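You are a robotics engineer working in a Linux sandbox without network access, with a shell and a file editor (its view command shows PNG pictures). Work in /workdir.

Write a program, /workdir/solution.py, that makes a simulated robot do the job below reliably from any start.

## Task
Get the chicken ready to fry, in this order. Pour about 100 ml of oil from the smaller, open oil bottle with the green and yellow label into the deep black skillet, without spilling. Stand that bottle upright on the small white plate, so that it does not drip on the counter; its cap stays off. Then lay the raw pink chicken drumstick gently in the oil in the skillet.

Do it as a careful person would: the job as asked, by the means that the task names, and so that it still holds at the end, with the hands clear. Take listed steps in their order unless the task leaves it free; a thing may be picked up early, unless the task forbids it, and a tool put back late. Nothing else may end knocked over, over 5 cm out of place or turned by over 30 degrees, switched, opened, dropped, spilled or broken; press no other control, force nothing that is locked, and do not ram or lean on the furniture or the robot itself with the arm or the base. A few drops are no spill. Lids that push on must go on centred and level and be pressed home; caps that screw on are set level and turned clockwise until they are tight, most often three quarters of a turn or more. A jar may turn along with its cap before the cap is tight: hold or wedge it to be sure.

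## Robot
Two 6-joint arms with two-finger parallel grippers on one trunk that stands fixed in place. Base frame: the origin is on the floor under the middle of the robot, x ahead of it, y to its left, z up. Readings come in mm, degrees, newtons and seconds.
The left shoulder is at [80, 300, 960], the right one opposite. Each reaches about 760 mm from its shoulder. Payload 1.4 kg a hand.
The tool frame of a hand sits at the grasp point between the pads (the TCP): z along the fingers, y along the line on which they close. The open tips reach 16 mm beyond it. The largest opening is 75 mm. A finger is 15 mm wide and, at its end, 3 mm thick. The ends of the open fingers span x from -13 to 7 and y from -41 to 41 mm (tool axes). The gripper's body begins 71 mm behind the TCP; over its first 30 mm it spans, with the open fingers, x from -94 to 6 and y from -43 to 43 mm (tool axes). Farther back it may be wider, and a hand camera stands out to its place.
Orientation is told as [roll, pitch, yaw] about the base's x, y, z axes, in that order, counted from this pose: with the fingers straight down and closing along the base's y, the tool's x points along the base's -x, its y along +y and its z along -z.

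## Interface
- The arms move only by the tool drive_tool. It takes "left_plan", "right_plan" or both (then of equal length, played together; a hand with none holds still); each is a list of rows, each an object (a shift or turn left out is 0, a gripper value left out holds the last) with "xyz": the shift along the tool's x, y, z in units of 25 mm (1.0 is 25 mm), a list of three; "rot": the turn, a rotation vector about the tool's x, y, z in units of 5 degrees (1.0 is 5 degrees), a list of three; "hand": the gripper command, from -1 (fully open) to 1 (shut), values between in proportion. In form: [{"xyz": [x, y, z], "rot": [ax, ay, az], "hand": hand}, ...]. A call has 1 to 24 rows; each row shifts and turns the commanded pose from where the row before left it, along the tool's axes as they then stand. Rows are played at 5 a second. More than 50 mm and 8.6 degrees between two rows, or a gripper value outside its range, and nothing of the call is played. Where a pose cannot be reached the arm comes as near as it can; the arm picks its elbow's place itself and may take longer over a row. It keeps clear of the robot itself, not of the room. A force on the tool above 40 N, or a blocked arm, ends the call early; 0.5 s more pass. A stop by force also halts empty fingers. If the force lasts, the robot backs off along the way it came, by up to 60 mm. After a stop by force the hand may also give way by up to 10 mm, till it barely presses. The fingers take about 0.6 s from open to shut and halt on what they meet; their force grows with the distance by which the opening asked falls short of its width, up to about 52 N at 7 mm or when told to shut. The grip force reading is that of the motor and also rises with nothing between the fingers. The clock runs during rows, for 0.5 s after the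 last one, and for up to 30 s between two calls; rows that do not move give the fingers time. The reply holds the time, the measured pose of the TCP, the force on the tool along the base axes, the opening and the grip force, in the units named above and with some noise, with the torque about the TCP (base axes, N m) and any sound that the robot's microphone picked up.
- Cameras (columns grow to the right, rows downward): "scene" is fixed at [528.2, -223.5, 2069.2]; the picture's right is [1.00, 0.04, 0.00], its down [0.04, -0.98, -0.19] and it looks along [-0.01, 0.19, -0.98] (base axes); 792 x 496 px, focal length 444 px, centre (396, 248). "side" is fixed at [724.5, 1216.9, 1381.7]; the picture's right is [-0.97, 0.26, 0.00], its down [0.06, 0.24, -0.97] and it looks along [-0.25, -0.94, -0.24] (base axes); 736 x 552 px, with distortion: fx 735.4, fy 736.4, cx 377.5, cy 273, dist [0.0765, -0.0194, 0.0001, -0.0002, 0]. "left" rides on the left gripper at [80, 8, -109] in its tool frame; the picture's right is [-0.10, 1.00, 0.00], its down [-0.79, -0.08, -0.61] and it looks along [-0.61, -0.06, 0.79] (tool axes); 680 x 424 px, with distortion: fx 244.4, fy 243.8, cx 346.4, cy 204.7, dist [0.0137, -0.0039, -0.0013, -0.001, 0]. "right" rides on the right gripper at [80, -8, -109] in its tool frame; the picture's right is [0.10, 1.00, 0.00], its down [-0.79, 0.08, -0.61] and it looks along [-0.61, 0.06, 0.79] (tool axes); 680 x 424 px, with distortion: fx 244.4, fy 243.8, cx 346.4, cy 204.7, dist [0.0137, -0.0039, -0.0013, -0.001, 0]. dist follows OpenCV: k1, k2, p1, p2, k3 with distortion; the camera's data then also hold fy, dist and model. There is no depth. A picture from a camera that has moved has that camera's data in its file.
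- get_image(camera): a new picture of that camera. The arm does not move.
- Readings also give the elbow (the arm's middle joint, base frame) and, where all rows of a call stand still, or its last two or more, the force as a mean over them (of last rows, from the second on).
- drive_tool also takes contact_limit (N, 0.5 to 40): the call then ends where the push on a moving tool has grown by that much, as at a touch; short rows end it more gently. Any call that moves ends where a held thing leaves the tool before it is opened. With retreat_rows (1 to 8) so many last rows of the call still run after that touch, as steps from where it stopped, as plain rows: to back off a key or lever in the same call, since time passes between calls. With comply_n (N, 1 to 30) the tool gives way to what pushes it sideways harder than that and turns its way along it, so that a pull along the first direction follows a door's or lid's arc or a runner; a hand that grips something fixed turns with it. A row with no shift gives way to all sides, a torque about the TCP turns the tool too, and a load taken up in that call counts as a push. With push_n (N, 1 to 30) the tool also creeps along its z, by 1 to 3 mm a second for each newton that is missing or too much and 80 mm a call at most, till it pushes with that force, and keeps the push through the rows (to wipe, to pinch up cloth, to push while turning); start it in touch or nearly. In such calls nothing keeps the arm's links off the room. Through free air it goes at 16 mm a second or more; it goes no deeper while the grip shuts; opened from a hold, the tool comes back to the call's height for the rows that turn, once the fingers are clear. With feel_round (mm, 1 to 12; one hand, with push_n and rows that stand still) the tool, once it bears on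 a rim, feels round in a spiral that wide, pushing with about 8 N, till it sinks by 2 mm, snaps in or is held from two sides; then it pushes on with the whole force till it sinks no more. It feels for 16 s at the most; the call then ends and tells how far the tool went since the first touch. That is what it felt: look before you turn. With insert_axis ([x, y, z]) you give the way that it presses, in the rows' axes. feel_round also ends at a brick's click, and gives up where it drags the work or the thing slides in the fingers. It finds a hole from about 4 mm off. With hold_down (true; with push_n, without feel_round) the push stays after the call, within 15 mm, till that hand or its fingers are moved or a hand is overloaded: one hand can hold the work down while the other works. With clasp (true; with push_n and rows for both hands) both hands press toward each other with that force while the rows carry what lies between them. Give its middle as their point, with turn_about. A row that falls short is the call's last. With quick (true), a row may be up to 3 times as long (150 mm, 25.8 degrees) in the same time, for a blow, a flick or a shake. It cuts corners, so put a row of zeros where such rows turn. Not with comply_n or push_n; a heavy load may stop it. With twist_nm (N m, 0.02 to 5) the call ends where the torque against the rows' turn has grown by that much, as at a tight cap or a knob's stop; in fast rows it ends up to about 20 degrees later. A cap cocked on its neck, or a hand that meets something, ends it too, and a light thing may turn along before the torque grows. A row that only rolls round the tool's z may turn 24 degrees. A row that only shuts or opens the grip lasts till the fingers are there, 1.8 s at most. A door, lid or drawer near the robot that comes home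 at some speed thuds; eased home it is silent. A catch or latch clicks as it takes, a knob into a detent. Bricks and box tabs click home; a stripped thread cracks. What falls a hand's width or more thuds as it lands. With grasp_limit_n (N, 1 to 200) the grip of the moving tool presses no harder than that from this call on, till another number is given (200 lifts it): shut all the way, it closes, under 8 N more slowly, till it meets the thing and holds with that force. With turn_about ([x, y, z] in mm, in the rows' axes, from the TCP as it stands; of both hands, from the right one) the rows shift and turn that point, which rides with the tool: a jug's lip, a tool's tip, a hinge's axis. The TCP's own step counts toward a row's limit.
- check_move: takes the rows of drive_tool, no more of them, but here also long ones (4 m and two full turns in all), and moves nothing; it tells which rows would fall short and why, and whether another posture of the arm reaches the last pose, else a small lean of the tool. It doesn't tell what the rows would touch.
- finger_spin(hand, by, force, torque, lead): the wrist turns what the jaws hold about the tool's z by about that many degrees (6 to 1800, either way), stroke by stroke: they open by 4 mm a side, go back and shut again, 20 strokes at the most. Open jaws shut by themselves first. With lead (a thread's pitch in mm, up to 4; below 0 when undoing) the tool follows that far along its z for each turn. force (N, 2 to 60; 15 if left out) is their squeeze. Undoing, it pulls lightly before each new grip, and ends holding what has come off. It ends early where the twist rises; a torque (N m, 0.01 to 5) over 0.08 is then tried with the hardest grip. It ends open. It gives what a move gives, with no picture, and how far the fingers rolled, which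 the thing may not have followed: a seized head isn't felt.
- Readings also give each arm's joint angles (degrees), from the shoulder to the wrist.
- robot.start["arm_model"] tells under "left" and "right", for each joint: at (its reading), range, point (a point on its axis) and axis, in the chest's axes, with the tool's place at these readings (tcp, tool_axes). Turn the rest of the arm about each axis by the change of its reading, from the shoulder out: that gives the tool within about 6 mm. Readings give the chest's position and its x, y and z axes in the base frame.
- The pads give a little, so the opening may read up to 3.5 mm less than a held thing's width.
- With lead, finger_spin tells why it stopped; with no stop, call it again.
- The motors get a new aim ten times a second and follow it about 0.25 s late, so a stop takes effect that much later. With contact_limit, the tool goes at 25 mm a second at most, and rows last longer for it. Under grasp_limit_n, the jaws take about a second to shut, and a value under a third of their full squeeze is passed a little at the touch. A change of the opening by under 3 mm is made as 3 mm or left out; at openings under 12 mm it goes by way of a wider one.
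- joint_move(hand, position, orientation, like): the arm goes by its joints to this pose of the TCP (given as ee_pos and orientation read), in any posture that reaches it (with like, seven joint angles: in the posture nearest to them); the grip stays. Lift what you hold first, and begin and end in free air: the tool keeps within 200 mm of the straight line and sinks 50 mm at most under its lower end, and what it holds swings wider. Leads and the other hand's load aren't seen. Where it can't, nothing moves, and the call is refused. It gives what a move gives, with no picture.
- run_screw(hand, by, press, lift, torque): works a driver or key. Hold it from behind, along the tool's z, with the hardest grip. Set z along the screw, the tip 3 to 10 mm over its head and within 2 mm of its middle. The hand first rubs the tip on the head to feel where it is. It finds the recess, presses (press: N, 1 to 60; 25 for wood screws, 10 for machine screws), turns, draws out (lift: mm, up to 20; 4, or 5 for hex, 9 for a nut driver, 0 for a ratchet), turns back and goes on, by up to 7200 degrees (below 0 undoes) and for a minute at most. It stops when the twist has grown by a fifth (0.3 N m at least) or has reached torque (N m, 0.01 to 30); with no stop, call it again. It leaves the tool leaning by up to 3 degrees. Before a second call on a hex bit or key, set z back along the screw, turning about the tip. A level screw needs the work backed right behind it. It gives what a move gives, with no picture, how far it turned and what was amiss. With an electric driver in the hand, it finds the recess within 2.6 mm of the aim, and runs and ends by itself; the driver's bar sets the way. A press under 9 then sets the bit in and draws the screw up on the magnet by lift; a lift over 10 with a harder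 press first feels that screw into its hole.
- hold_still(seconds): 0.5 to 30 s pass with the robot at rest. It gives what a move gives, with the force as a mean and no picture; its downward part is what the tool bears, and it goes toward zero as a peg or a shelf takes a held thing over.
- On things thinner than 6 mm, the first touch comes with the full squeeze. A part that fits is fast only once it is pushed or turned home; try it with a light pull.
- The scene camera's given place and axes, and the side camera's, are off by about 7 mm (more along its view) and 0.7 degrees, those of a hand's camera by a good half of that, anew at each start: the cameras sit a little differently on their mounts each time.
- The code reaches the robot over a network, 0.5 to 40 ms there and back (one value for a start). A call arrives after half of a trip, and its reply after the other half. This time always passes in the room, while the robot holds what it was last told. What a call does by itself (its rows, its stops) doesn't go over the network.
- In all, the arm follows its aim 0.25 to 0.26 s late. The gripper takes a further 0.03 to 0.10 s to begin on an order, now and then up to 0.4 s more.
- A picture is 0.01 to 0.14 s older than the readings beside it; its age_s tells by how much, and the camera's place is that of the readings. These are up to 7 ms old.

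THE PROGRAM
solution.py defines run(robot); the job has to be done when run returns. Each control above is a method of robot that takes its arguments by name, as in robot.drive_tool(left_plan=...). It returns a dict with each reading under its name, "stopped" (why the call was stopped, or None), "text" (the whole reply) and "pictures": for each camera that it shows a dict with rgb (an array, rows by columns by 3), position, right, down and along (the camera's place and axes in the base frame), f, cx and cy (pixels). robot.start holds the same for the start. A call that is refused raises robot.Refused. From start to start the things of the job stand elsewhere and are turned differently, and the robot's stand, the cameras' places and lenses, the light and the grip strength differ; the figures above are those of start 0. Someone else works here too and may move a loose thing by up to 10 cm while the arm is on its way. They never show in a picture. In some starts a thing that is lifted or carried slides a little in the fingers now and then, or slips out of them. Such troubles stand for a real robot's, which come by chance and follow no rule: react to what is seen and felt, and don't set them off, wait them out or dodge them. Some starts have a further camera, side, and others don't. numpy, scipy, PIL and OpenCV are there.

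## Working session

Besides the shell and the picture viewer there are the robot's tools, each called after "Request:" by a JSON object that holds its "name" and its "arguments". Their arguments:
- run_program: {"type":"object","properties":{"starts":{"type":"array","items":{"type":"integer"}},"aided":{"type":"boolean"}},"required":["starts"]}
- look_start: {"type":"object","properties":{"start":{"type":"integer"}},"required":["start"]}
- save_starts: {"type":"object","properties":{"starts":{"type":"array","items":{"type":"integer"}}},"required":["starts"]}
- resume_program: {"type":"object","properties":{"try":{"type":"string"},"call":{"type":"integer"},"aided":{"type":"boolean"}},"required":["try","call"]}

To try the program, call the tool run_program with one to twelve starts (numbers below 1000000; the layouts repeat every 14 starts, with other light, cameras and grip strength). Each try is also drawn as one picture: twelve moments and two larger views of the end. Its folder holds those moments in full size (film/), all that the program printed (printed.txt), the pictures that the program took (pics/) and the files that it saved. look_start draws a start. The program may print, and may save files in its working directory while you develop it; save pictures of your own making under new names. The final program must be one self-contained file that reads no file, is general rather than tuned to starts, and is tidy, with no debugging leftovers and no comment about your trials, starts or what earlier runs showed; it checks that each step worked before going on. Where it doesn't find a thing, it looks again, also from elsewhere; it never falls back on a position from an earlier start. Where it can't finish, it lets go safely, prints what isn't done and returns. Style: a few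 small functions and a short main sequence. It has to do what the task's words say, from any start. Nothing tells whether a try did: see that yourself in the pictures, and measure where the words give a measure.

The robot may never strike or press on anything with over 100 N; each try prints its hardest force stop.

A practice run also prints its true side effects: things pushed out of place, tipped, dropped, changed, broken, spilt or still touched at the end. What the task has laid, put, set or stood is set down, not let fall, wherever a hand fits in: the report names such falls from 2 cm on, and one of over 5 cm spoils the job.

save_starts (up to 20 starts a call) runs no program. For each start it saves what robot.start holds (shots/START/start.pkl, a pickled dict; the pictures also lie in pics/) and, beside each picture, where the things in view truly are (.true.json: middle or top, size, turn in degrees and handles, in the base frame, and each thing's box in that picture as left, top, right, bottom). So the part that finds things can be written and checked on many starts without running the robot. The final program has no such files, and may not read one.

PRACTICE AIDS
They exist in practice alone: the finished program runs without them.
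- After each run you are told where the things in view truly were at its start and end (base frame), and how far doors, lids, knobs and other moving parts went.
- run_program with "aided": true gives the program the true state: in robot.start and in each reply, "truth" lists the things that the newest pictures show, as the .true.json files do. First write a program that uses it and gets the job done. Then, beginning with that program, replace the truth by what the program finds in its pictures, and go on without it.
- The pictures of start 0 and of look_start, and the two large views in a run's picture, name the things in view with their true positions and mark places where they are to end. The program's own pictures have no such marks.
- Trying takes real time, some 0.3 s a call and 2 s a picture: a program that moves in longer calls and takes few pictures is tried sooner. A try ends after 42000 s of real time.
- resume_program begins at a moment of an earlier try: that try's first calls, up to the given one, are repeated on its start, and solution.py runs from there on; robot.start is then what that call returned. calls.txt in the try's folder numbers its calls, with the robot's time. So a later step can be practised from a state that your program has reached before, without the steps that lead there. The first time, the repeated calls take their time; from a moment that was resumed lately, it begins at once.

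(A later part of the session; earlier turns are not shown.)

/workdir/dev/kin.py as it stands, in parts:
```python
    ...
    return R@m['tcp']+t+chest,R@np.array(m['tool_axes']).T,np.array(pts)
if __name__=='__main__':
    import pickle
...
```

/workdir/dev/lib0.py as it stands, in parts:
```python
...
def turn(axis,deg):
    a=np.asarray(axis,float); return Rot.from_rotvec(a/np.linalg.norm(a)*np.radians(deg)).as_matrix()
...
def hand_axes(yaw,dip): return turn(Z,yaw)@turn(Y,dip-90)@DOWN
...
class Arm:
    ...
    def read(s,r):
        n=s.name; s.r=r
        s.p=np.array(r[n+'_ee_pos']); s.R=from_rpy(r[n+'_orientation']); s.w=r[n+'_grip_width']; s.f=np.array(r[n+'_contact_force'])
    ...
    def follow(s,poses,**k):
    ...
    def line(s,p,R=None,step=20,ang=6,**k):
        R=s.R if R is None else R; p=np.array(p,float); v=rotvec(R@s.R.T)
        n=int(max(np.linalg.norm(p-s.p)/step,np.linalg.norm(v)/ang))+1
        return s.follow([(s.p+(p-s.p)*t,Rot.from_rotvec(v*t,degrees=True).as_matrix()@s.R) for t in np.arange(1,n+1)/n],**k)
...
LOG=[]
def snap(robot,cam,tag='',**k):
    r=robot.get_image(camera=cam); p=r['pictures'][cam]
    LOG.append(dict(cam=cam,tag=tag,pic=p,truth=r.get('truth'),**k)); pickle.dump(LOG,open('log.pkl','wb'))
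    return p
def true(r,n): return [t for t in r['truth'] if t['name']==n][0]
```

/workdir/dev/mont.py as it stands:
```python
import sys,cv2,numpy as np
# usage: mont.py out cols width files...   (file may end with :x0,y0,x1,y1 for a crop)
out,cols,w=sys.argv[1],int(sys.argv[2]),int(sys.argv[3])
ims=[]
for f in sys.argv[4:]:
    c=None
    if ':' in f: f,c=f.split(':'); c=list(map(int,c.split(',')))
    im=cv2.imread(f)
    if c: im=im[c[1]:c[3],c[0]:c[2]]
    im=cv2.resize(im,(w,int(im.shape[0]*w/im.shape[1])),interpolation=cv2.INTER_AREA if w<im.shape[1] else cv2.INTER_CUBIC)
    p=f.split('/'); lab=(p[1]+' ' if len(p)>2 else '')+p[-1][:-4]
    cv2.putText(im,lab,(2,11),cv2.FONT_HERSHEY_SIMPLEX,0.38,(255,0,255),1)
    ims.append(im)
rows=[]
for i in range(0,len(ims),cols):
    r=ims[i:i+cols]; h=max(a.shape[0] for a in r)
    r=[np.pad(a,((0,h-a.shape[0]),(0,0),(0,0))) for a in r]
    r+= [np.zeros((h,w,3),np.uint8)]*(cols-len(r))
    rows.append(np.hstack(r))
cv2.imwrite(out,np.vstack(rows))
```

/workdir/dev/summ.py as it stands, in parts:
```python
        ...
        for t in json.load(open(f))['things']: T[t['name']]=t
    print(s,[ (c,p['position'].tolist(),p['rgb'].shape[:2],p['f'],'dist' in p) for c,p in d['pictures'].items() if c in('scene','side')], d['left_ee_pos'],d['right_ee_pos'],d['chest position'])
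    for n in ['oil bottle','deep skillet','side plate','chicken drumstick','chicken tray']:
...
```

View /workdir/dev/a.png

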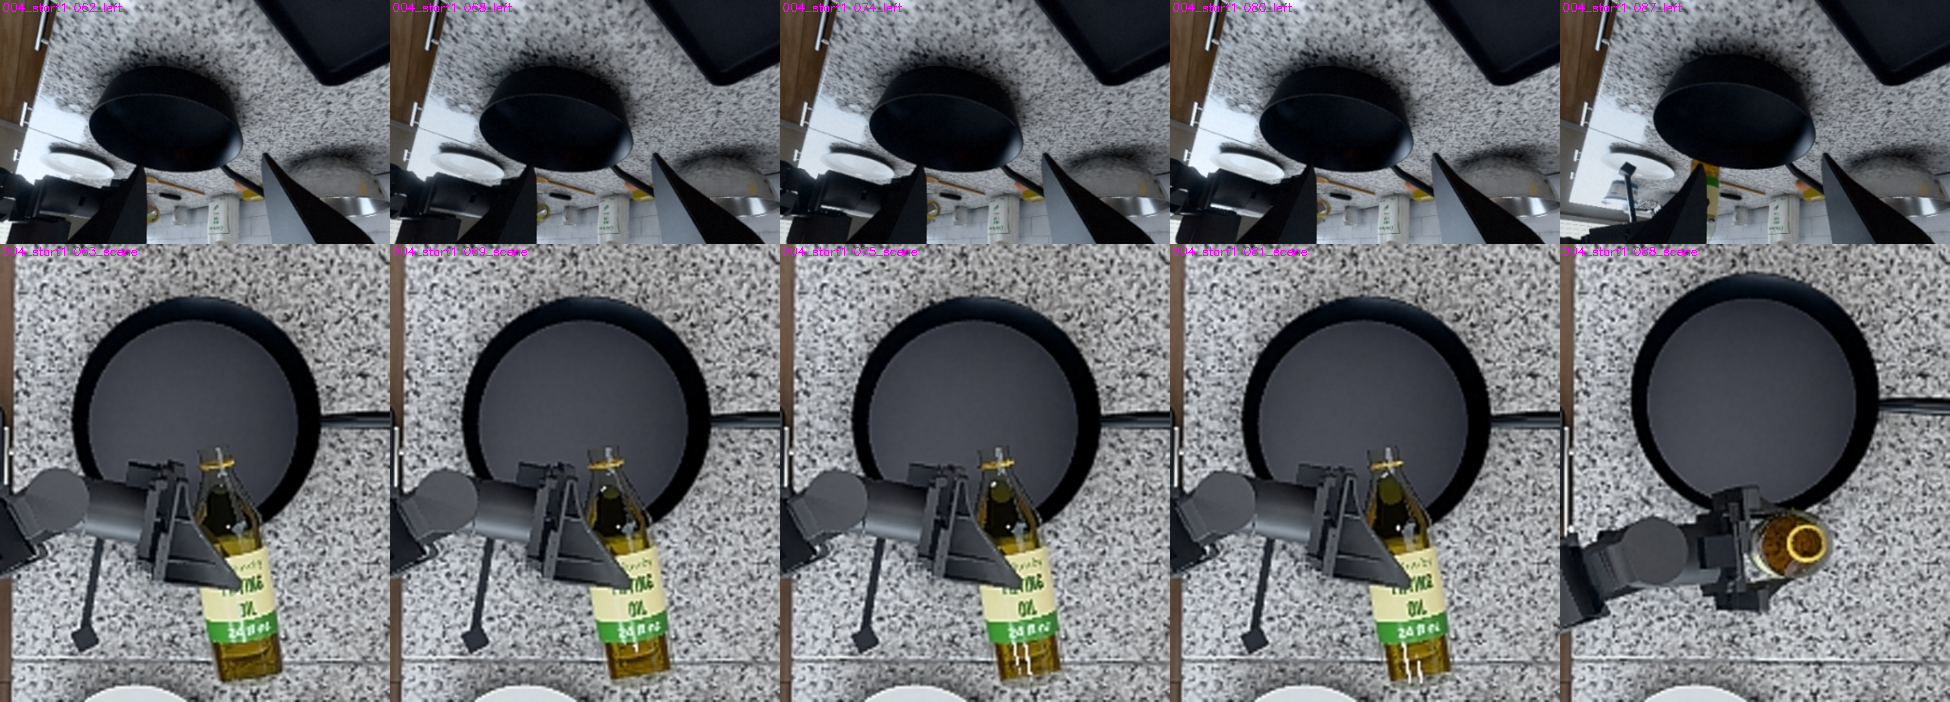

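```bash
cd /workdir; tail -12 runs/004_start1/calls.txt; cat dev/lib0.py - > solution.py <<'E'
def run(robot):
    robot.start.update(robot.hold_still(seconds=0.5))
    A=Arm(robot,'right'); b=np.array([525,-205,915.]); s=np.array([545.5,-11,915])
    A.cp=A.p+[-0.6,-1.6,15.5]; A.cR=turn(Y,-3.2)@A.R
    yaw=np.degrees(np.arctan2(b[1]+300,b[0]-60)); d=turn(Z,yaw)@X; n=np.cross(Z,d)
    R=hand_axes(yaw,20)
    def pose(t):
        T=turn(d,-t); m=s-n*25; m[2]=1070
        p=m-T@Z*141; p[2]=1070+max(0,85-t)*0.9
        return p,T@R
    for t in [88.5,90,91.5,93,94.5,96]:
        A.follow([pose(t)])
        snap(robot,'right','a%d'%t,p=A.p,R=A.R);snap(robot,'scene','a%d'%t,p=A.p,R=A.R)
        A.read(robot.hold_still(seconds=3))
        snap(robot,'right','b%d'%t,p=A.p,R=A.R)
        A.read(robot.hold_still(seconds=10))
        for c in ['right','scene']: snap(robot,c,'c%d'%t,p=A.p,R=A.R)
        o=true(LOG[-1],'oil bottle'); print(t,A.f,A.r['right_mean force'],o['tilt'],o['foot_top_z'])
    A.follow([pose(a) for a in np.linspace(t,30,15)[1:]])
    A.line(A.p-n*60,R)
    for c in ['right','left','scene','side']: snap(robot,c,'end',p=A.p,R=A.R)
E
```

```text
71 67.2 s drive_tool
72 70.7 s hold_still
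73 70.7 s get_image
74 70.8 s get_image
75 70.8 s get_image
76 70.9 s get_image
77 74.2 s drive_tool
78 75.9 s drive_tool
79 75.9 s get_image
80 76.0 s get_image
81 76.0 s get_image
82 76.1 s get_image
```

Request:
{"name": "resume_program", "arguments": {"try": "004_start1", "call": 76, "aided": true}}

```text
start 1: the program ran to its end; ended at 166 s after 55 calls; force stops 0; side effects: oil is still touched; picture: runs/005_start1/film.png
truly, at the start (base frame, mm): oil bottle middle [525.0, -205.0, 1031.0], turned -9.0 degrees; deep skillet middle [641.0, -11.0, 962.0], turned 0.0 degrees; side plate middle [482.0, -403.0, 925.0], turned -167.0 degrees; chicken drumstick middle [482.0, 287.0, 938.0], turned 0.0 degrees; chicken tray middle [500.0, 330.0, 929.0], turned 90.0 degrees; biscuit middle [398.0, 535.0, 931.0]; biscuit middle [517.0, 531.0, 931.0]; right pan cupboard drawer middle [537.0, 320.0, 783.0], slid to 0.0 (shut 0.0, open 360.0); lid middle [500.0, -700.0, 991.0], turned 0.0 degrees; biscuit middle [398.0, 630.0, 931.0]; sour cream tub middle [500.0, -700.0, 954.0], turned 0.0 degrees; right baking cupboard drawer middle [537.0, -458.0, 783.0], slid to 0.0 (shut 0.0, open 360.0); biscuit middle [514.0, 628.0, 931.0]; baking sheet middle [462.0, 678.0, 926.0], turned -1.0 degrees
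truly, at the end (base frame, mm): oil bottle middle [578.0, -156.0, 1123.0], turned 25.0 degrees; deep skillet middle [641.0, -10.0, 962.0], turned 0.0 degrees; side plate middle [482.0, -403.0, 925.0], turned -167.0 degrees; chicken drumstick middle [482.0, 287.0, 938.0], turned 0.0 degrees; chicken tray middle [500.0, 330.0, 929.0], turned 90.0 degrees; wooden spoon middle [790.0, -350.0, 923.0], turned -177.0 degrees; left baking cupboard drawer middle [537.0, -83.0, 783.0], slid to 0.0 (shut 0.0, open 360.0); right pan cupboard drawer middle [537.0, 320.0, 783.0], slid to 0.0 (shut 0.0, open 360.0); biscuit middle [398.0, 535.0, 931.0]; biscuit middle [517.0, 531.0, 931.0]; egg middle [907.0, -122.0, 935.0], turned -25.0 degrees; potato masher middle [780.0, -460.0, 945.0], turned 176.0 degrees
truly, parts that move: right pan cupboard drawer slides from 0 (shut) to 360 (open) mm: 0 at the start, 0 to 0 on the way, 0 at the end; right baking cupboard drawer slides from 0 (shut) to 360 (open) mm: 0 at the start, 0 to 0 on the way, 0 at the end; left baking cupboard drawer slides from 0 (shut) to 360 (open) mm: 0 at the start, 0 to 0 on the way, 0 at the end
88.5 [-0.9 -0.5 -1.1] [-0.11, 0.13, -1.03] 87 [1031.0, 1126.0]
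90 [ 0.5  0.2 -0.4] [0.28, 0.27, -0.91] 88 [1033.0, 1124.0]
91.5 [-0.1  0.  -1.1] [-0.06, 0.15, -0.61] 89 [1038.0, 1122.0]
93 [-1.2  0.4  0.4] [-0.01, 0.06, -0.61] 91 [1039.0, 1122.0]
94.5 [ 0.3 -0.3 -0.8] [-0.11, 0.11, -0.14] 92 [1037.0, 1126.0]
96 [ 0.  -0.4  0.3] [-0.07, 0.11, 0.43] 94 [1032.0, 1128.0]
```

```bash
cd /workdir; R=runs/005_start1/pics; python3 dev/mont.py dev/a.png 7 270 $(for f in $(ls $R/*scene.png | tail -13); do echo $f:370,150,500,340; done); python3 dev/mont.py dev/b.png 9 210 $(for f in $(ls $R/*right.png | tail -19|head -18); do echo $f:260,0,450,350; done) 
```

```text
(no output)
```

View /workdir/dev/a.png

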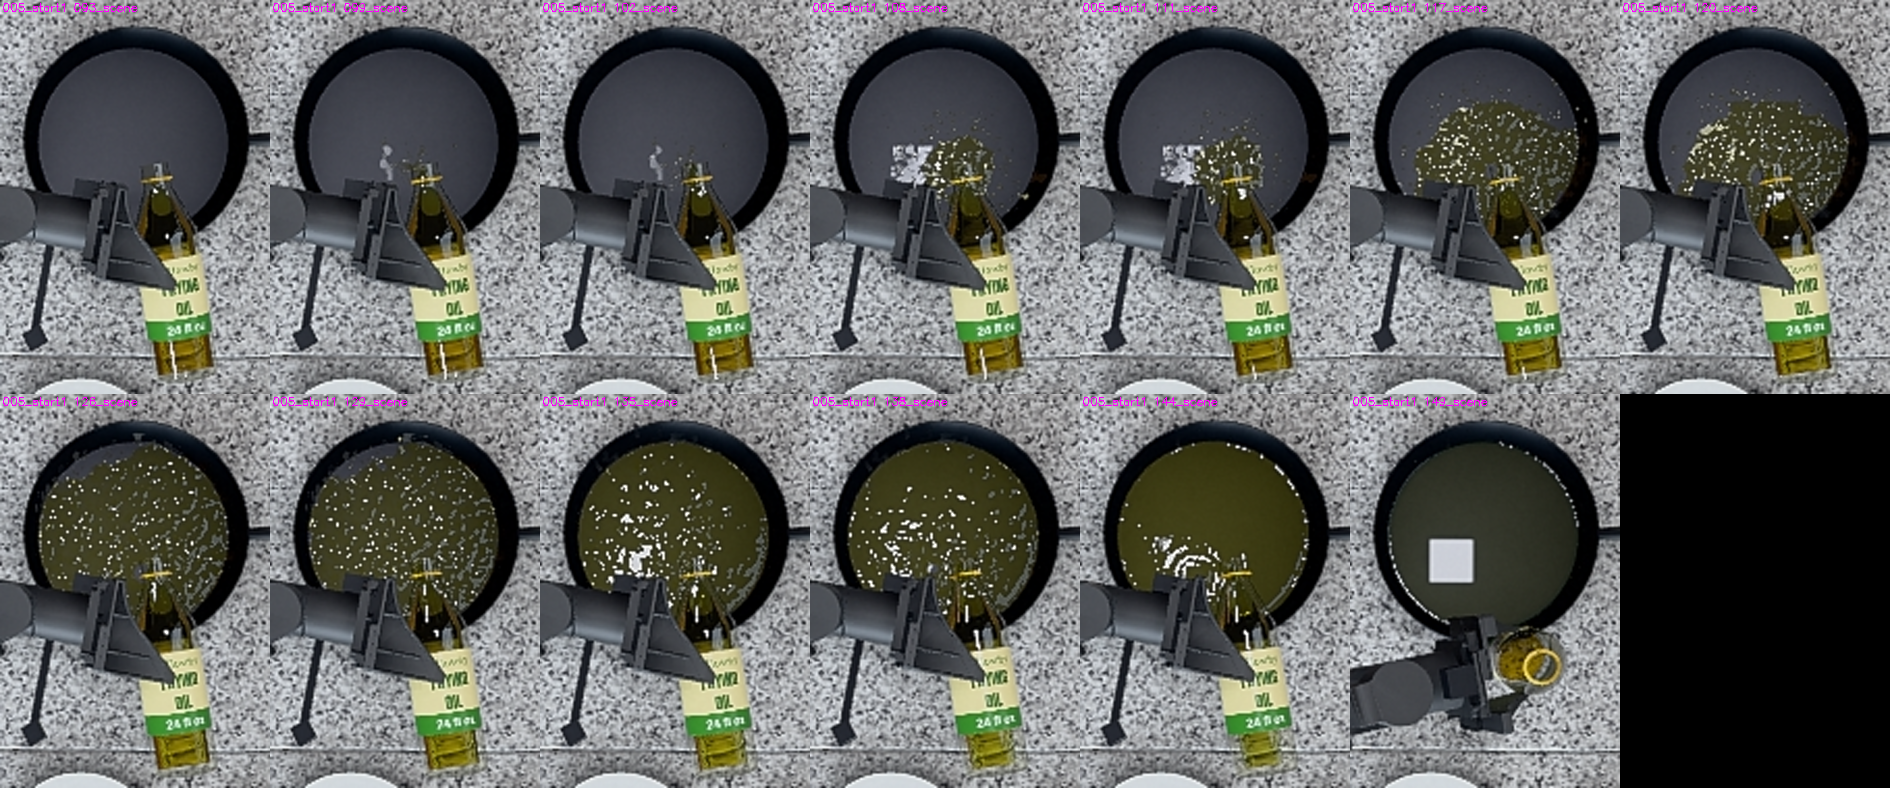

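View /workdir/dev/b.png

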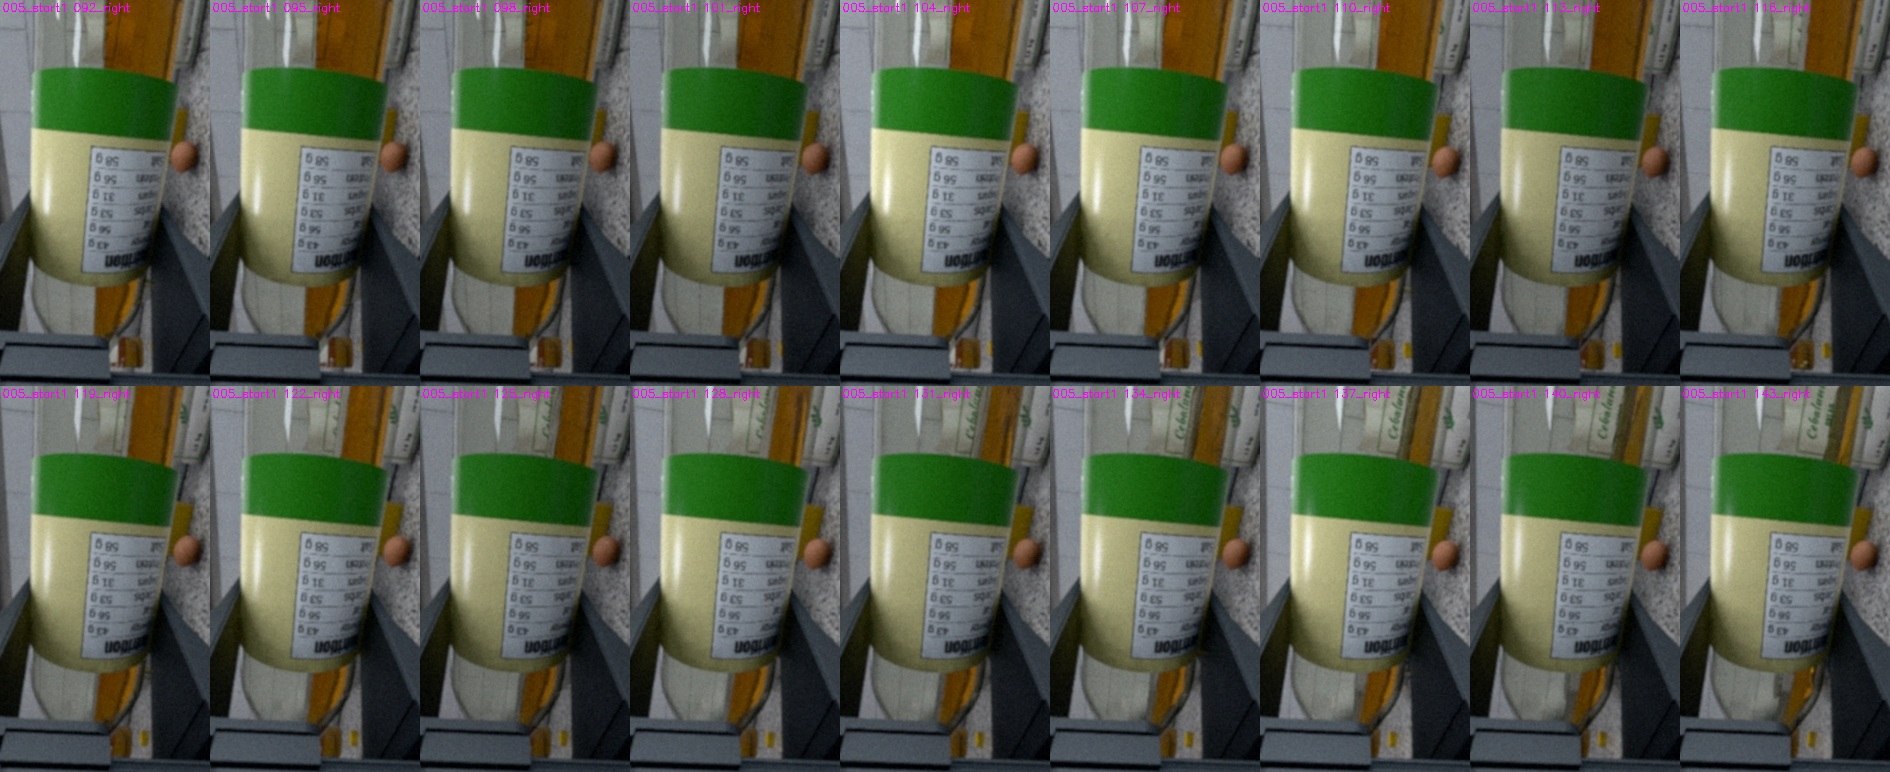

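```bash
cd /workdir
cat > dev/geo.py <<'E'
import sys; sys.path.insert(0,'dev')
from lib0 import *
def proj(pic,P):
    v=(np.asarray(P,float)-pic['position'])@np.array([pic['right'],pic['down'],pic['along']]).T
    K=np.array([[pic['f'],0,pic['cx']],[0,pic.get('fy',pic['f']),pic['cy']],[0,0,1]])
    return cv2.projectPoints(v.reshape(-1,3),np.zeros(3),np.zeros(3),K,np.array(pic.get('dist',np.zeros(5)),float))[0].reshape(v.shape[:-1]+(2,))
def plane(pic,o,a,b,ar,br,sc,grid=20):
    u,v=np.meshgrid(np.arange(ar[0],ar[1],1/sc),np.arange(br[0],br[1],1/sc))
    m=proj(pic,o+u[...,None]*a+v[...,None]*b).astype(np.float32)
    im=cv2.remap(pic['rgb'],m,None,cv2.INTER_CUBIC)[...,::-1].copy()
    im=(255*(im/255)**0.7).astype(np.uint8)
    for x in range(ar[0],ar[1],grid):
        cv2.putText(im,str(x),(int((x-ar[0])*sc)-10,10),0,0.33,(0,0,255))
        for y in range(br[0],br[1],grid):
            cv2.circle(im,(int((x-ar[0])*sc),int((y-br[0])*sc)),1,(0,0,255),-1)
            if x==ar[0]: cv2.putText(im,str(y),(2,int((y-br[0])*sc)+3),0,0.33,(0,0,255))
    return im
if __name__=='__main__':
    L=pickle.load(open('runs/005_start1/log.pkl','rb'))
    e=[e for e in L if e['cam']=='scene' and e['tag']=='c90'][0]
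    a=plane(e['pic'],e['p']+[0,0,8],e['R'][:,2],e['R'][:,0],(-300,100),(-180,140),2.2)
    L=pickle.load(open('runs/003_start8/log.pkl','rb')); e=L[0]; c=np.array([565,-79,915.]); d=c-e['pic']['position']; d[2]=0; d/=np.linalg.norm(d)
    b=plane(e['pic'],c,np.cross(d,Z),-Z,(-60,60),(-260,20),704/280)
    e=L[2]; c=np.array([595.5,89,915.]); d=c-e['pic']['position']; d[2]=0; d/=np.linalg.norm(d)
    s=plane(e['pic'],c,np.cross(d,Z),-Z,(-180,160),(-260,60),2.2)
    cv2.imwrite('dev/a.png',np.hstack([a[:700],b[:700],s[:700]]))
E
python3 dev/geo.py
```

```text
(no output)
```

View /workdir/dev/a.png

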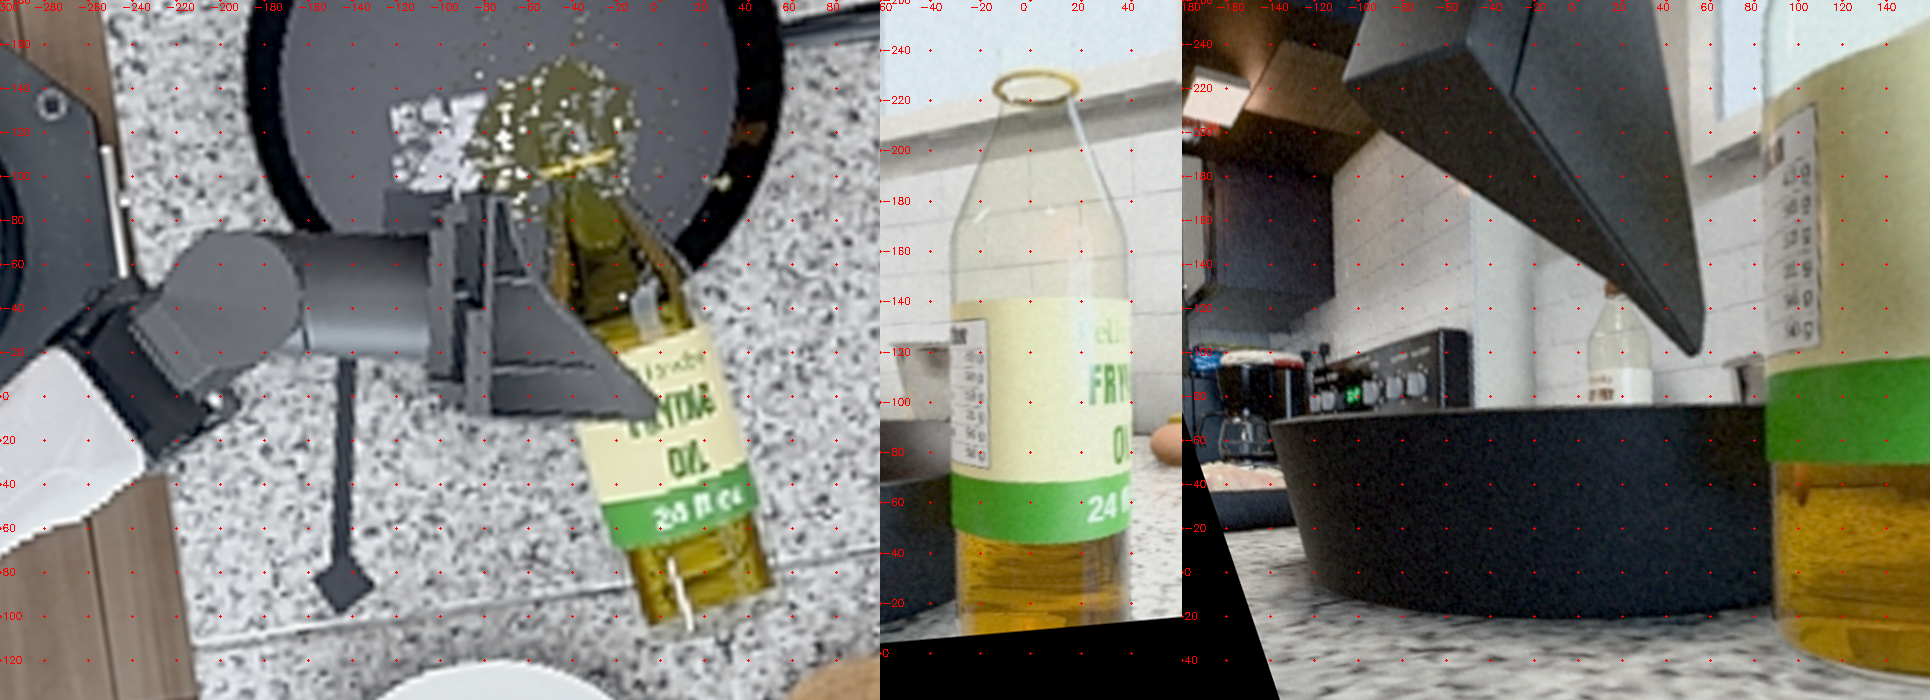

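Request:
{"name": "save_starts", "arguments": {"starts": [20,21,22,23,24,25,26,27,28,29,30,31,32,33,34,35,36,37,38,39]}}

```text
shots/20: start.pkl, pics/000_scene.true.json, pics/000_right.true.json, pics/000_left.true.json, pics/000_side.true.json
shots/21: start.pkl, pics/000_scene.true.json, pics/000_right.true.json, pics/000_left.true.json, pics/000_side.true.json
shots/22: start.pkl, pics/000_scene.true.json, pics/000_right.true.json, pics/000_left.true.json, pics/000_side.true.json
shots/23: start.pkl, pics/000_scene.true.json, pics/000_right.true.json, pics/000_left.true.json, pics/000_side.true.json
shots/24: start.pkl, pics/000_scene.true.json, pics/000_right.true.json, pics/000_left.true.json, pics/000_side.true.json
shots/25: start.pkl, pics/000_scene.true.json, pics/000_right.true.json, pics/000_left.true.json, pics/000_side.true.json
shots/26: start.pkl, pics/000_scene.true.json, pics/000_right.true.json, pics/000_left.true.json, pics/000_side.true.json
shots/27: start.pkl, pics/000_scene.true.json, pics/000_right.true.json, pics/000_left.true.json, pics/000_side.true.json
shots/28: start.pkl, pics/000_scene.true.json, pics/000_right.true.json, pics/000_left.true.json, pics/000_side.true.json
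shots/29: start.pkl, pics/000_scene.true.json, pics/000_right.true.json, pics/000_left.true.json, pics/000_side.true.json
shots/30: start.pkl, pics/000_scene.true.json, pics/000_right.true.json, pics/000_left.true.json, pics/000_side.true.json
shots/31: start.pkl, pics/000_scene.true.json, pics/000_right.true.json, pics/000_left.true.json, pics/000_side.true.json
shots/32: start.pkl, pics/000_scene.true.json, pics/000_right.true.json, pics/000_left.true.json, pics/000_side.true.json
shots/33: start.pkl, pics/000_scene.true.json, pics/000_right.true.json, pics/000_left.true.json, pics/000_side.true.json
shots/34: start.pkl, pics/000_scene.true.json, pics/000_right.true.json, pics/000_left.true.json, pics/000_side.true.json
shots/35: start.pkl, pics/000_scene.true.json, pics/000_right.true.json, pics/000_left.true.json, pics/000_side.true.json
shots/36: start.pkl, pics/000_scene.true.json, pics/000_right.true.json, pics/000_left.true.json, pics/000_side.true.json
shots/37: start.pkl, pics/000_scene.true.json, pics/000_right.true.json, pics/000_left.true.json, pics/000_side.true.json
shots/38: start.pkl, pics/000_scene.true.json, pics/000_right.true.json, pics/000_left.true.json, pics/000_side.true.json
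shots/39: start.pkl, pics/000_scene.true.json, pics/000_right.true.json, pics/000_left.true.json, pics/000_side.true.json
```

Request:
{"name": "save_starts", "arguments": {"starts": [40,41,53,54,55,67,68,69,81,82,95,96,44,46,47,48,51,52,60,66]}}

```text
shots/40: start.pkl, pics/000_scene.true.json, pics/000_right.true.json, pics/000_left.true.json, pics/000_side.true.json
shots/41: start.pkl, pics/000_scene.true.json, pics/000_right.true.json, pics/000_left.true.json, pics/000_side.true.json
shots/53: start.pkl, pics/000_scene.true.json, pics/000_right.true.json, pics/000_left.true.json, pics/000_side.true.json
shots/54: start.pkl, pics/000_scene.true.json, pics/000_right.true.json, pics/000_left.true.json, pics/000_side.true.json
shots/55: start.pkl, pics/000_scene.true.json, pics/000_right.true.json, pics/000_left.true.json, pics/000_side.true.json
shots/67: start.pkl, pics/000_scene.true.json, pics/000_right.true.json, pics/000_left.true.json, pics/000_side.true.json
shots/68: start.pkl, pics/000_scene.true.json, pics/000_right.true.json, pics/000_left.true.json, pics/000_side.true.json
shots/69: start.pkl, pics/000_scene.true.json, pics/000_right.true.json, pics/000_left.true.json, pics/000_side.true.json
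shots/81: start.pkl, pics/000_scene.true.json, pics/000_right.true.json, pics/000_left.true.json, pics/000_side.true.json
shots/82: start.pkl, pics/000_scene.true.json, pics/000_right.true.json, pics/000_left.true.json, pics/000_side.true.json
shots/95: start.pkl, pics/000_scene.true.json, pics/000_right.true.json, pics/000_left.true.json, pics/000_side.true.json
shots/96: start.pkl, pics/000_scene.true.json, pics/000_right.true.json, pics/000_left.true.json, pics/000_side.true.json
shots/44: start.pkl, pics/000_scene.true.json, pics/000_right.true.json, pics/000_left.true.json, pics/000_side.true.json
shots/46: start.pkl, pics/000_scene.true.json, pics/000_right.true.json, pics/000_left.true.json, pics/000_side.true.json
shots/47: start.pkl, pics/000_scene.true.json, pics/000_right.true.json, pics/000_left.true.json, pics/000_side.true.json
shots/48: start.pkl, pics/000_scene.true.json, pics/000_right.true.json, pics/000_left.true.json, pics/000_side.true.json
shots/51: start.pkl, pics/000_scene.true.json, pics/000_right.true.json, pics/000_left.true.json, pics/000_side.true.json
shots/52: start.pkl, pics/000_scene.true.json, pics/000_right.true.json, pics/000_left.true.json, pics/000_side.true.json
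shots/60: start.pkl, pics/000_scene.true.json, pics/000_right.true.json, pics/000_left.true.json, pics/000_side.true.json
shots/66: start.pkl, pics/000_scene.true.json, pics/000_right.true.json, pics/000_left.true.json, pics/000_side.true.json
```

```bash
cd /workdir; mkdir -p src; cat > src/a_base.py <<'E'
"""Pour 100 ml of oil into the skillet, stand the bottle on the plate, lay the drumstick in the oil.

Lengths are in mm and angles in degrees. A pose is a pair (position, 3 x 3 axes).
"""
import itertools

import cv2
import numpy as np
from scipy import ndimage, optimize
from scipy.spatial.transform import Rotation

X, Y, Z = np.eye(3)
FINGERS_DOWN = np.diag([-1.0, 1.0, -1.0])

OIL_ML = 100
COUNTER_Z = 915
SKILLET_RADIUS, SKILLET_FLOOR_RADIUS, SKILLET_HEIGHT, SKILLET_FLOOR = 135, 114, 67, 5
PLATE_RADIUS, PLATE_HEIGHT, PLATE_FLOOR = 100, 20, 8
DRUMSTICK_LENGTH, DRUMSTICK_WIDTH, DRUMSTICK_MIDDLE = 128, 53, 23
BOTTLE_RADIUS, BOTTLE_HEIGHT = 35, 233
LABEL_FOOT, GREEN_TOP, LABEL_TOP, RING_HEIGHT, RING_RADIUS = 46, 68, 136, 221, 16.5


class Unfinished(Exception):
    """A step of the job cannot be done."""


# ---------------------------------------------------------------- geometry

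def unit(v):
    return v / np.linalg.norm(v, axis=-1, keepdims=True)


def turn(rotation_vector):
    return cv2.Rodrigues(np.radians(rotation_vector))[0]


def turn_vector(axes):
    return Rotation.from_matrix(axes).as_rotvec(degrees=True)


def heading(v):
    return np.degrees(np.arctan2(v[1], v[0]))


def circle(degrees):
    a = np.radians(degrees)
    return np.stack([np.cos(a), np.sin(a), np.zeros_like(a)], axis=-1)


def apart(a, b):
    """Distance on the level."""
    return np.linalg.norm((a - b)[..., :2], axis=-1)


def hand_axes(yaw, dip):
    """Tool axes with the fingers heading at yaw, pointing down by dip and closing on the level."""
    return turn(Z * yaw) @ turn(Y * (dip - 90)) @ FINGERS_DOWN


class View:
    """A picture together with its camera."""

    def __init__(self, picture):
        self.rgb = picture["rgb"].astype(np.float32)
        self.place = np.array(picture["position"], float)
        self.axes = np.array([picture["right"], picture["down"], picture["along"]], float).T
        self.focal = np.array([picture["f"], picture.get("fy", picture["f"])])
        self.centre = np.array([picture["cx"], picture["cy"]]) - 0.5
        self.dist = np.array(picture.get("dist", np.zeros(5)), float)

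    def project(self, points):
        v = (points - self.place) @ self.axes
        x, y = np.moveaxis(np.clip(v[..., :2] / np.maximum(v[..., 2:], 1), -2, 2), -1, 0)
        k1, k2, p1, p2, k3 = self.dist
        r = np.minimum(x * x + y * y, 3)
        gain = 1 + r * (k1 + r * (k2 + r * k3))
        bent = [x * gain + 2 * p1 * x * y + p2 * (r + 2 * x * x), y * gain + 2 * p2 * x * y + p1 * (r + 2 * y * y)]
        return np.stack(bent, axis=-1) * self.focal + self.centre

    def colours(self, pixels):
        """Colours at a rows x columns x 2 array of pixels; NaN outside the picture."""
        return cv2.remap(self.rgb, pixels.astype(np.float32), None, cv2.INTER_LINEAR, borderValue=(np.nan,) * 3)


E
cat > src/b_scene.py <<'E'
# ---------------------------------------------------------------- finding things from above

class Plan:
    """A picture redrawn as a map of the plane at some height over the counter, with the counter's colour as 1."""

    def __init__(self, view, height, cell=2.5, middle=(450, 0), half=(550, 950)):
        xs, ys = (np.arange(m - h, m + h, cell) for m, h in zip(middle, half))
        self.cell = cell
        self.points = np.stack(np.broadcast_arrays(xs[:, None], ys, COUNTER_Z), axis=-1)
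        self.rgb = np.nan_to_num(view.colours(view.project(self.points + Z * height))) / counter_colour(view)
        self.grey = self.rgb.mean(axis=2)

    def ring_mean(self, values, inner, outer):
        steps = np.arange(-(outer // self.cell), outer // self.cell + 1) * self.cell
        radius = np.hypot(steps[:, None], steps)
        kernel = ((radius >= inner) & (radius <= outer)).astype(np.float32)
        return cv2.filter2D(values.astype(np.float32), -1, kernel / kernel.sum(), borderType=cv2.BORDER_CONSTANT)

    def peak(self, score, least):
        best = np.unravel_index(np.argmax(score), score.shape)
        return self.points[best] if score[best] >= least else None


def roughness(grey, size):
    mean = cv2.blur(grey, (size, size))
    return np.sqrt(np.maximum(cv2.blur(grey * grey, (size, size)) - mean * mean, 0))


def counter_colour(view):
    """Mean colour of the speckled counter, which takes out the camera's gain and colour cast."""
    speckle = cv2.erode(roughness(view.rgb.mean(axis=2), 5), np.ones((15, 15), np.uint8))
    return np.median(cv2.blur(view.rgb, (9, 9))[speckle >= np.percentile(speckle, 90)], axis=0)


def find_skillet(view):
    """Middle of the black ring that has light counter all round it."""
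    plan = Plan(view, SKILLET_HEIGHT)
    wall = plan.ring_mean(plan.grey < 0.3, SKILLET_RADIUS - 12, SKILLET_RADIUS - 2)
    around = plan.ring_mean(plan.grey < 0.4, SKILLET_RADIUS + 3, SKILLET_RADIUS + 20)
    return plan.peak(wall - around, 0.3)


def find_handle(view, skillet):
    """Direction of the skillet's handle: a dark bar with a lighter ground on both sides."""
    ways = circle(np.arange(0, 360, 1.0))
    bars = skillet + Z * 76 + ways[:, None] * np.arange(170, 310, 5)[:, None]
    middle, one_side, other_side = (view.colours(view.project(bars + np.cross(Z, ways)[:, None] * shift)).mean(axis=2)
                                    for shift in (0, -22, 22))
    contrast = np.log((np.minimum(one_side, other_side) + 10) / (middle + 10))
    return ways[np.argmax(ndimage.uniform_filter1d(np.nan_to_num(contrast).mean(axis=1), 4, mode="wrap"))]


def find_plate(view):
    """Middle of the smooth white disc of the small plate's size."""
    plan = Plan(view, PLATE_HEIGHT)
    tint = np.ptp(cv2.blur(plan.rgb, (5, 5)), axis=2)
    china = (plan.grey > 0.95) & (roughness(plan.grey, 5) < 0.035) & (tint < 0.1 * plan.grey)
    inside = plan.ring_mean(china, 45, PLATE_RADIUS - 6)
    return plan.peak(inside - plan.ring_mean(china, PLATE_RADIUS - 3, PLATE_RADIUS + 12), 0.45)


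def find_bottle(view, lifted=0):
    """The point of the counter under the open bottle's yellow neck ring."""
    plan = Plan(view, RING_HEIGHT + lifted, cell=1.5, half=(450, 850))
    yellow = np.clip(plan.rgb[..., :2].min(axis=2) - plan.rgb[..., 2], 0, 1)
    thin = cv2.morphologyEx(yellow, cv2.MORPH_TOPHAT, cv2.getStructuringElement(cv2.MORPH_ELLIPSE, (9, 9)))
    thin = np.minimum(thin / 0.2, 1)
    ring = plan.ring_mean(thin, RING_RADIUS - 1.5, RING_RADIUS + 1.5)
    beside = plan.ring_mean(thin, 5, RING_RADIUS - 6) + plan.ring_mean(thin, RING_RADIUS + 6, RING_RADIUS + 10)
    return plan.peak(ring - beside / 2, 0.45)


def pink_shapes(plan):
    """For each pink patch: its middle, the direction to its thin end, its length, its width and its area."""
    red, green, blue = np.moveaxis(cv2.GaussianBlur(plan.rgb, (0, 0), 2 / plan.cell), 2, 0)
    pink = (red > 0.6) & (red > 1.06 * green) & (red > 1.13 * blue) & (green < 1.35 * blue)
    pink = ndimage.binary_opening(ndimage.binary_fill_holes(pink), iterations=round(4 / plan.cell))
    labels, _ = ndimage.label(pink)
    for label, box in enumerate(ndimage.find_objects(labels), 1):
        points = plan.points[box][labels[box] == label]
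        area = len(points) * plan.cell ** 2
        if area > 1000:
            middle = points.mean(axis=0)
            way = np.linalg.svd(points - middle, full_matrices=False)[2][0]
            way = way * np.sign((((points - middle) @ way) ** 3).sum())
            yield middle, way, np.ptp(points @ way), np.ptp(points @ np.cross(Z, way)), area


def find_drumstick(view, **window):
    """Middle of the drumstick's meat and the direction to its bone end."""
    best, least = None, 0.6
    for middle, way, *size in pink_shapes(Plan(view, DRUMSTICK_MIDDLE, **window)):
        misfit = np.abs(np.log(np.array(size) / [DRUMSTICK_LENGTH, DRUMSTICK_WIDTH, 4300])).sum()
        if misfit < least:
            best, least = (middle - 10 * way, way), misfit
    return best


E
cat > dev/test_scene.py <<'E'
import pickle,json,glob,sys,time,numpy as np
exec(open('src/a_base.py').read()+open('src/b_scene.py').read())
np.set_printoptions(precision=0,suppress=True,linewidth=200)
SC=[]
def peak(self,score,least):
    b=np.unravel_index(np.argmax(score),score.shape); far=apart(self.points,self.points[b])>120
    SC.append('%.2f/%.2f'%(score[b],score[far].max())); return self.points[b]
Plan.peak=peak
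for s in sorted(int(x.split('/')[1]) for x in glob.glob('shots/*')):
    d=pickle.load(open(f'shots/{s}/start.pkl','rb')); T={}
    for f in glob.glob(f'shots/{s}/pics/*.true.json'):
        for t in json.load(open(f))['things']: T[t['name']]=t
    v=View(d['pictures']['scene']); SC.clear(); t0=time.time()
    k=T['deep skillet']; kc=k['centre']-circle(k['yaw'])*95.5
    sk=find_skillet(v); h=find_handle(v,sk); pl=find_plate(v); b=find_bottle(v); dr=find_drumstick(v)
    e=(sk-kc)[:2]; D=T['chicken drumstick']
    sh=[np.array(x[2:]) for x in pink_shapes(Plan(v,23)) if apart(x[0],np.array(D['centre']))<60]
    print(s,'S' if 'side' in d['pictures'] else '-',e,round((heading(h)-k['yaw']+180)%360-180),(pl-T['side plate']['centre'])[:2]-e,(b-T['oil bottle']['centre'])[:2]-e,*SC,dr and (dr[0]-D['centre']+circle(D['yaw'])*24)[:2]-e,dr and round(heading(dr[1])-D['yaw']),*sh)
print(time.time()-t0)
E
python3 dev/test_scene.py | tr -d '.' | sed 's/  */ /g'
```

```text
0 S [-8 11] 1 [-1 3] [0 1] 085/035 087/026 079/022 [-422 82] -12 [ 103 55 3781]
1 S [-3 1] 0 [-2 -3] [ 0 -1] 097/041 092/036 086/021 [7 4] 2 [ 126 53 4812]
2 S [-23 -8] 1 [ 5 -0] [5 1] 077/039 096/031 093/022 [3 2] 2 [ 128 55 5006]
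3 S [ -8 -12] 1 [2 2] [3 5] 070/029 094/018 089/030 [9 6] 0 [ 125 55 4544]
4 S [-6 11] 3 [6 0] [2 2] 067/036 096/016 093/025 [-1 8] 0 [ 130 58 4919]
5 S [-6 4] 1 [-0 2] [2 2] 089/035 089/023 089/022 [7 2] 2 [ 127 53 4644]
6 S [-3 6] 1 [-0 10] [2 6] 069/032 094/031 069/022 [117 277] -89 [ 105 58 4100]
7 S [ 2 -6] 2 [3 0] [1 2] 081/039 086/031 090/023 [5 3] 3 [ 125 55 4831]
8 S [12 -4] 2 [1 4] [-1 2] 074/038 094/017 093/025 [4 3] 0 [ 128 58 4606]
9 S [-0 11] 1 [ 4 -4] [ 3 -4] 094/033 090/023 073/020 [1 3] 3 [ 128 55 4531]
10 S [2 1] 1 [-2 -2] [-2 0] 077/036 098/032 086/022 [7 5] 1 [ 128 58 5025]
11 S [-23 -6] -1 [ 6 -1] [7 0] 055/036 093/031 089/028 [16 4] 3 [ 123 52 4494]
12 S [ 7 13] 1 [ 3 -3] [ 1 -2] 086/028 076/024 083/025 [5 0] 1 [ 129 55 4819]
13 S [10 1] 2 [0 6] [-2 4] 065/029 095/033 086/011 [-6 2] 3 [ 105 58 4300]
14 S [-3 11] 1 [ 2 -2] [ 0 -2] 087/038 083/024 082/021 [2 9] 2 [ 128 56 4506]
15 S [10 6] 1 [-2 2] [-2 -2] 093/031 089/022 070/023 [7 7] 0 [ 128 55 4456]
16 S [-10 -15] 0 [5 7] [ 5 10] 056/040 093/024 084/022 [ 9 -1] 2 [ 125 55 4881]
17 S [-6 -4] 1 [4 4] [2 0] 080/032 088/027 070/022 [ 3 -5] 3 [ 125 53 4481]
18 S [ 2 -16] 2 [-2 2] [-0 5] 070/038 098/021 094/024 [4 5] 0 [ 128 58 5044]
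19 S [-0 1] 2 [-3 4] [-0 4] 067/041 098/028 090/029 [1 8] -1 [ 130 58 4869]
20 S [-10 -2] 2 [ 2 -0] [2 2] 065/034 089/034 092/024 [111 276] -82 [ 108 61 4738]
21 S [-3 4] 1 [ 0 -2] [-2 0] 075/041 094/025 074/021 [ 5 11] 2 [ 128 58 4950]
22 S [-10 11] 0 [1 2] [2 2] 081/033 090/024 087/020 [ 8 -4] 4 [ 125 51 4194]
23 S [ 7 -12] 1 [-1 4] [-3 4] 080/038 086/027 069/026 [ 6 -0] 2 [ 125 55 4425]
24 S [-0 -4] 1 [3 1] [ 3 -0] 081/033 089/019 072/022 [3 1] 3 [ 125 53 4019]
25 S [ 4 -11] -1 [-7 -6] [-4 -1] 085/033 098/031 089/022 [15 18] -2 [ 112 54 3938]
26 S [-3 8] 1 [ 0 -1] [ 3 -2] 091/031 060/025 084/022 [ 4 -1] 3 [ 128 53 4838]
27 S [ 7 11] 2 [0 1] [2 0] 064/041 093/035 093/024 [ 6 441] -66
28 S [-6 14] 1 [ 2 10] [2 2] 072/040 086/031 084/021 [7 2] 1 [ 128 55 4581]
29 S [-0 8] 1 [-2 -0] [ 0 -2] 089/039 099/032 039/023 [ 6 12] -1 [ 130 58 4875]
30 S [-10 17] 0 [ 3 -0] [ 2 -1] 075/028 097/019 085/016 [3 6] 1 [ 130 55 4625]
31 S [-3 1] 2 [ 2 -0] [2 2] 091/031 098/024 076/025 [3 4] 0 [ 128 55 4512]
32 S [ -8 -14] 1 [-4 0] [-1 2] 082/028 083/029 093/025 [4 2] 0 [ 125 55 4431]
33 S [12 -4] 2 [-3 4] [-2 4] 068/033 095/019 092/012 [6 5] -1 [ 130 57 4712]
34 S [-3 4] 0 [-3 4] [-1 2] 079/037 093/030 085/024 [8 1] 1 [ 125 55 4500]
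35 S [12 11] 1 [-2 0] [-4 2] 090/037 085/022 083/022 [7 6] 1 [ 128 55 4738]
36 S [-8 6] 1 [6 2] [2 0] 087/033 094/039 070/022 [ 1 -1] 3 [ 126 53 4550]
37 S [ -3 -14] 2 [-1 4] [-0 6] 070/036 096/029 087/011 [5 2] 0 [ 128 58 5031]
38 S [ -6 -14] 1 [0 1] [0 4] 083/036 092/030 084/023 [5 4] 1 [ 127 55 4488]
39 S [-13 -11] 0 [1 2] [1 2] 055/034 093/031 090/021 [7 5] 3 [ 122 50 4131]
40 S [-1 6] 0 [0 4] [1 1] 082/036 080/022 087/016 [ 3 -4] 2 [ 126 53 4600]
41 S [-10 1] 2 [0 6] [1 3] 065/030 095/031 088/016 [-1 1] 0 [ 130 58 4762]
44 S [-3 2] 0 [0 2] [0 3] 074/031 097/031 091/011 [5 5] 2 [ 128 57 4956]
46 S [-0 -2] 1 [0 0] [2 0] 090/034 092/028 082/025 [4 2] 3 [ 128 55 4800]
47 S [7 1] 1 [ 2 -1] [-0 0] 091/035 085/023 069/027 [ 4 -0] 2 [ 125 53 4400]
48 S [2 1] 0 [-3 -0] [-3 1] 090/035 094/027 093/011 [5 2] 2 [ 128 55 4938]
51 S [12 6] 2 [ 4 -4] [-0 0] 092/040 089/026 081/021 [1 4] 2 [ 128 55 4419]
52 S [ 7 -9] 1 [3 1] [2 6] 075/035 085/029 072/023 None None
53 S [ 7 22] 1 [ 28 -26] [-2 -2] 081/028 072/032 060/024 None None [ 101 41 2281]
54 S [-13 -7] 1 [-2 7] [1 3] 082/039 089/037 084/024 [ 6 -3] 1 [ 126 55 4900]
55 S [-0 1] 2 [-2 -2] [0 0] 091/028 099/022 078/017 [2 9] 1 [ 128 55 4569]
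60 S [14 16] 0 [-2 0] [-2 -2] 088/028 085/030 084/023 [-3 4] 2 [ 103 56 3981]
66 S [ 2 -14] 0 [-7 -2] [-2 5] 081/032 088/028 086/023 [2 2] 6 [ 102 56 4038]
67 S [-23 4] 1 [6 7] [5 1] 052/029 096/029 087/025 None None [ 99 43 2025]
68 S [-11 -17] 1 [3 2] [2 2] 070/030 069/025 060/024 [ 1 -7] 1 [ 127 53 4456]
69 S [-0 24] 0 [-7 4] [-4 -3] 093/033 096/023 074/023 [11 7] 0 [ 128 55 4894]
81 S [-3 7] 0 [-7 -3] [-3 -3] 089/034 096/029 081/027 [2 7] 1 [ 127 53 4631]
82 S [12 -4] 1 [-2 2] [-1 0] 083/028 077/021 087/028 [ 2 -2] 2 [ 129 53 4662]
95 S [19 9] 0 [-7 -1] [-4 0] 078/034 095/025 073/025 [7 6] 2 [ 127 53 4719]
96 S [-16 -14] 0 [-7 2] [1 1] 090/040 061/022 067/023 [ 3 -3] 3 [ 127 53 4494]
0566002368927002
```

```bash
cd /workdir; cat > dev/crop.py <<'E'
import pickle,json,sys,glob,numpy as np,cv2
out=[]
for s,n in [(s,'chicken drumstick') for s in [0,6,13,27,52,53,67,25]]+[(29,'oil bottle'),(53,'oil bottle'),(68,'oil bottle'),(53,'side plate'),(96,'side plate'),(67,'deep skillet')]:
    d=pickle.load(open(f'shots/{s}/start.pkl','rb'))
    t=[t for t in json.load(open(f'shots/{s}/pics/000_scene.true.json'))['things'] if t['name']==n][0]
    b=t['box']; cx,cy=(b[0]+b[2])//2,(b[1]+b[3])//2; h=max(b[2]-b[0],b[3]-b[1])//2+15
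    im=d['pictures']['scene']['rgb'][max(0,cy-h):cy+h,cx-h:cx+h]
    out.append(cv2.resize(im,(220,220),interpolation=cv2.INTER_CUBIC))
cv2.imwrite('dev/a.png',np.vstack([np.hstack(out[:7]),np.hstack(out[7:])])[...,::-1])
E
python3 dev/crop.py
```

```text
(no output)
```

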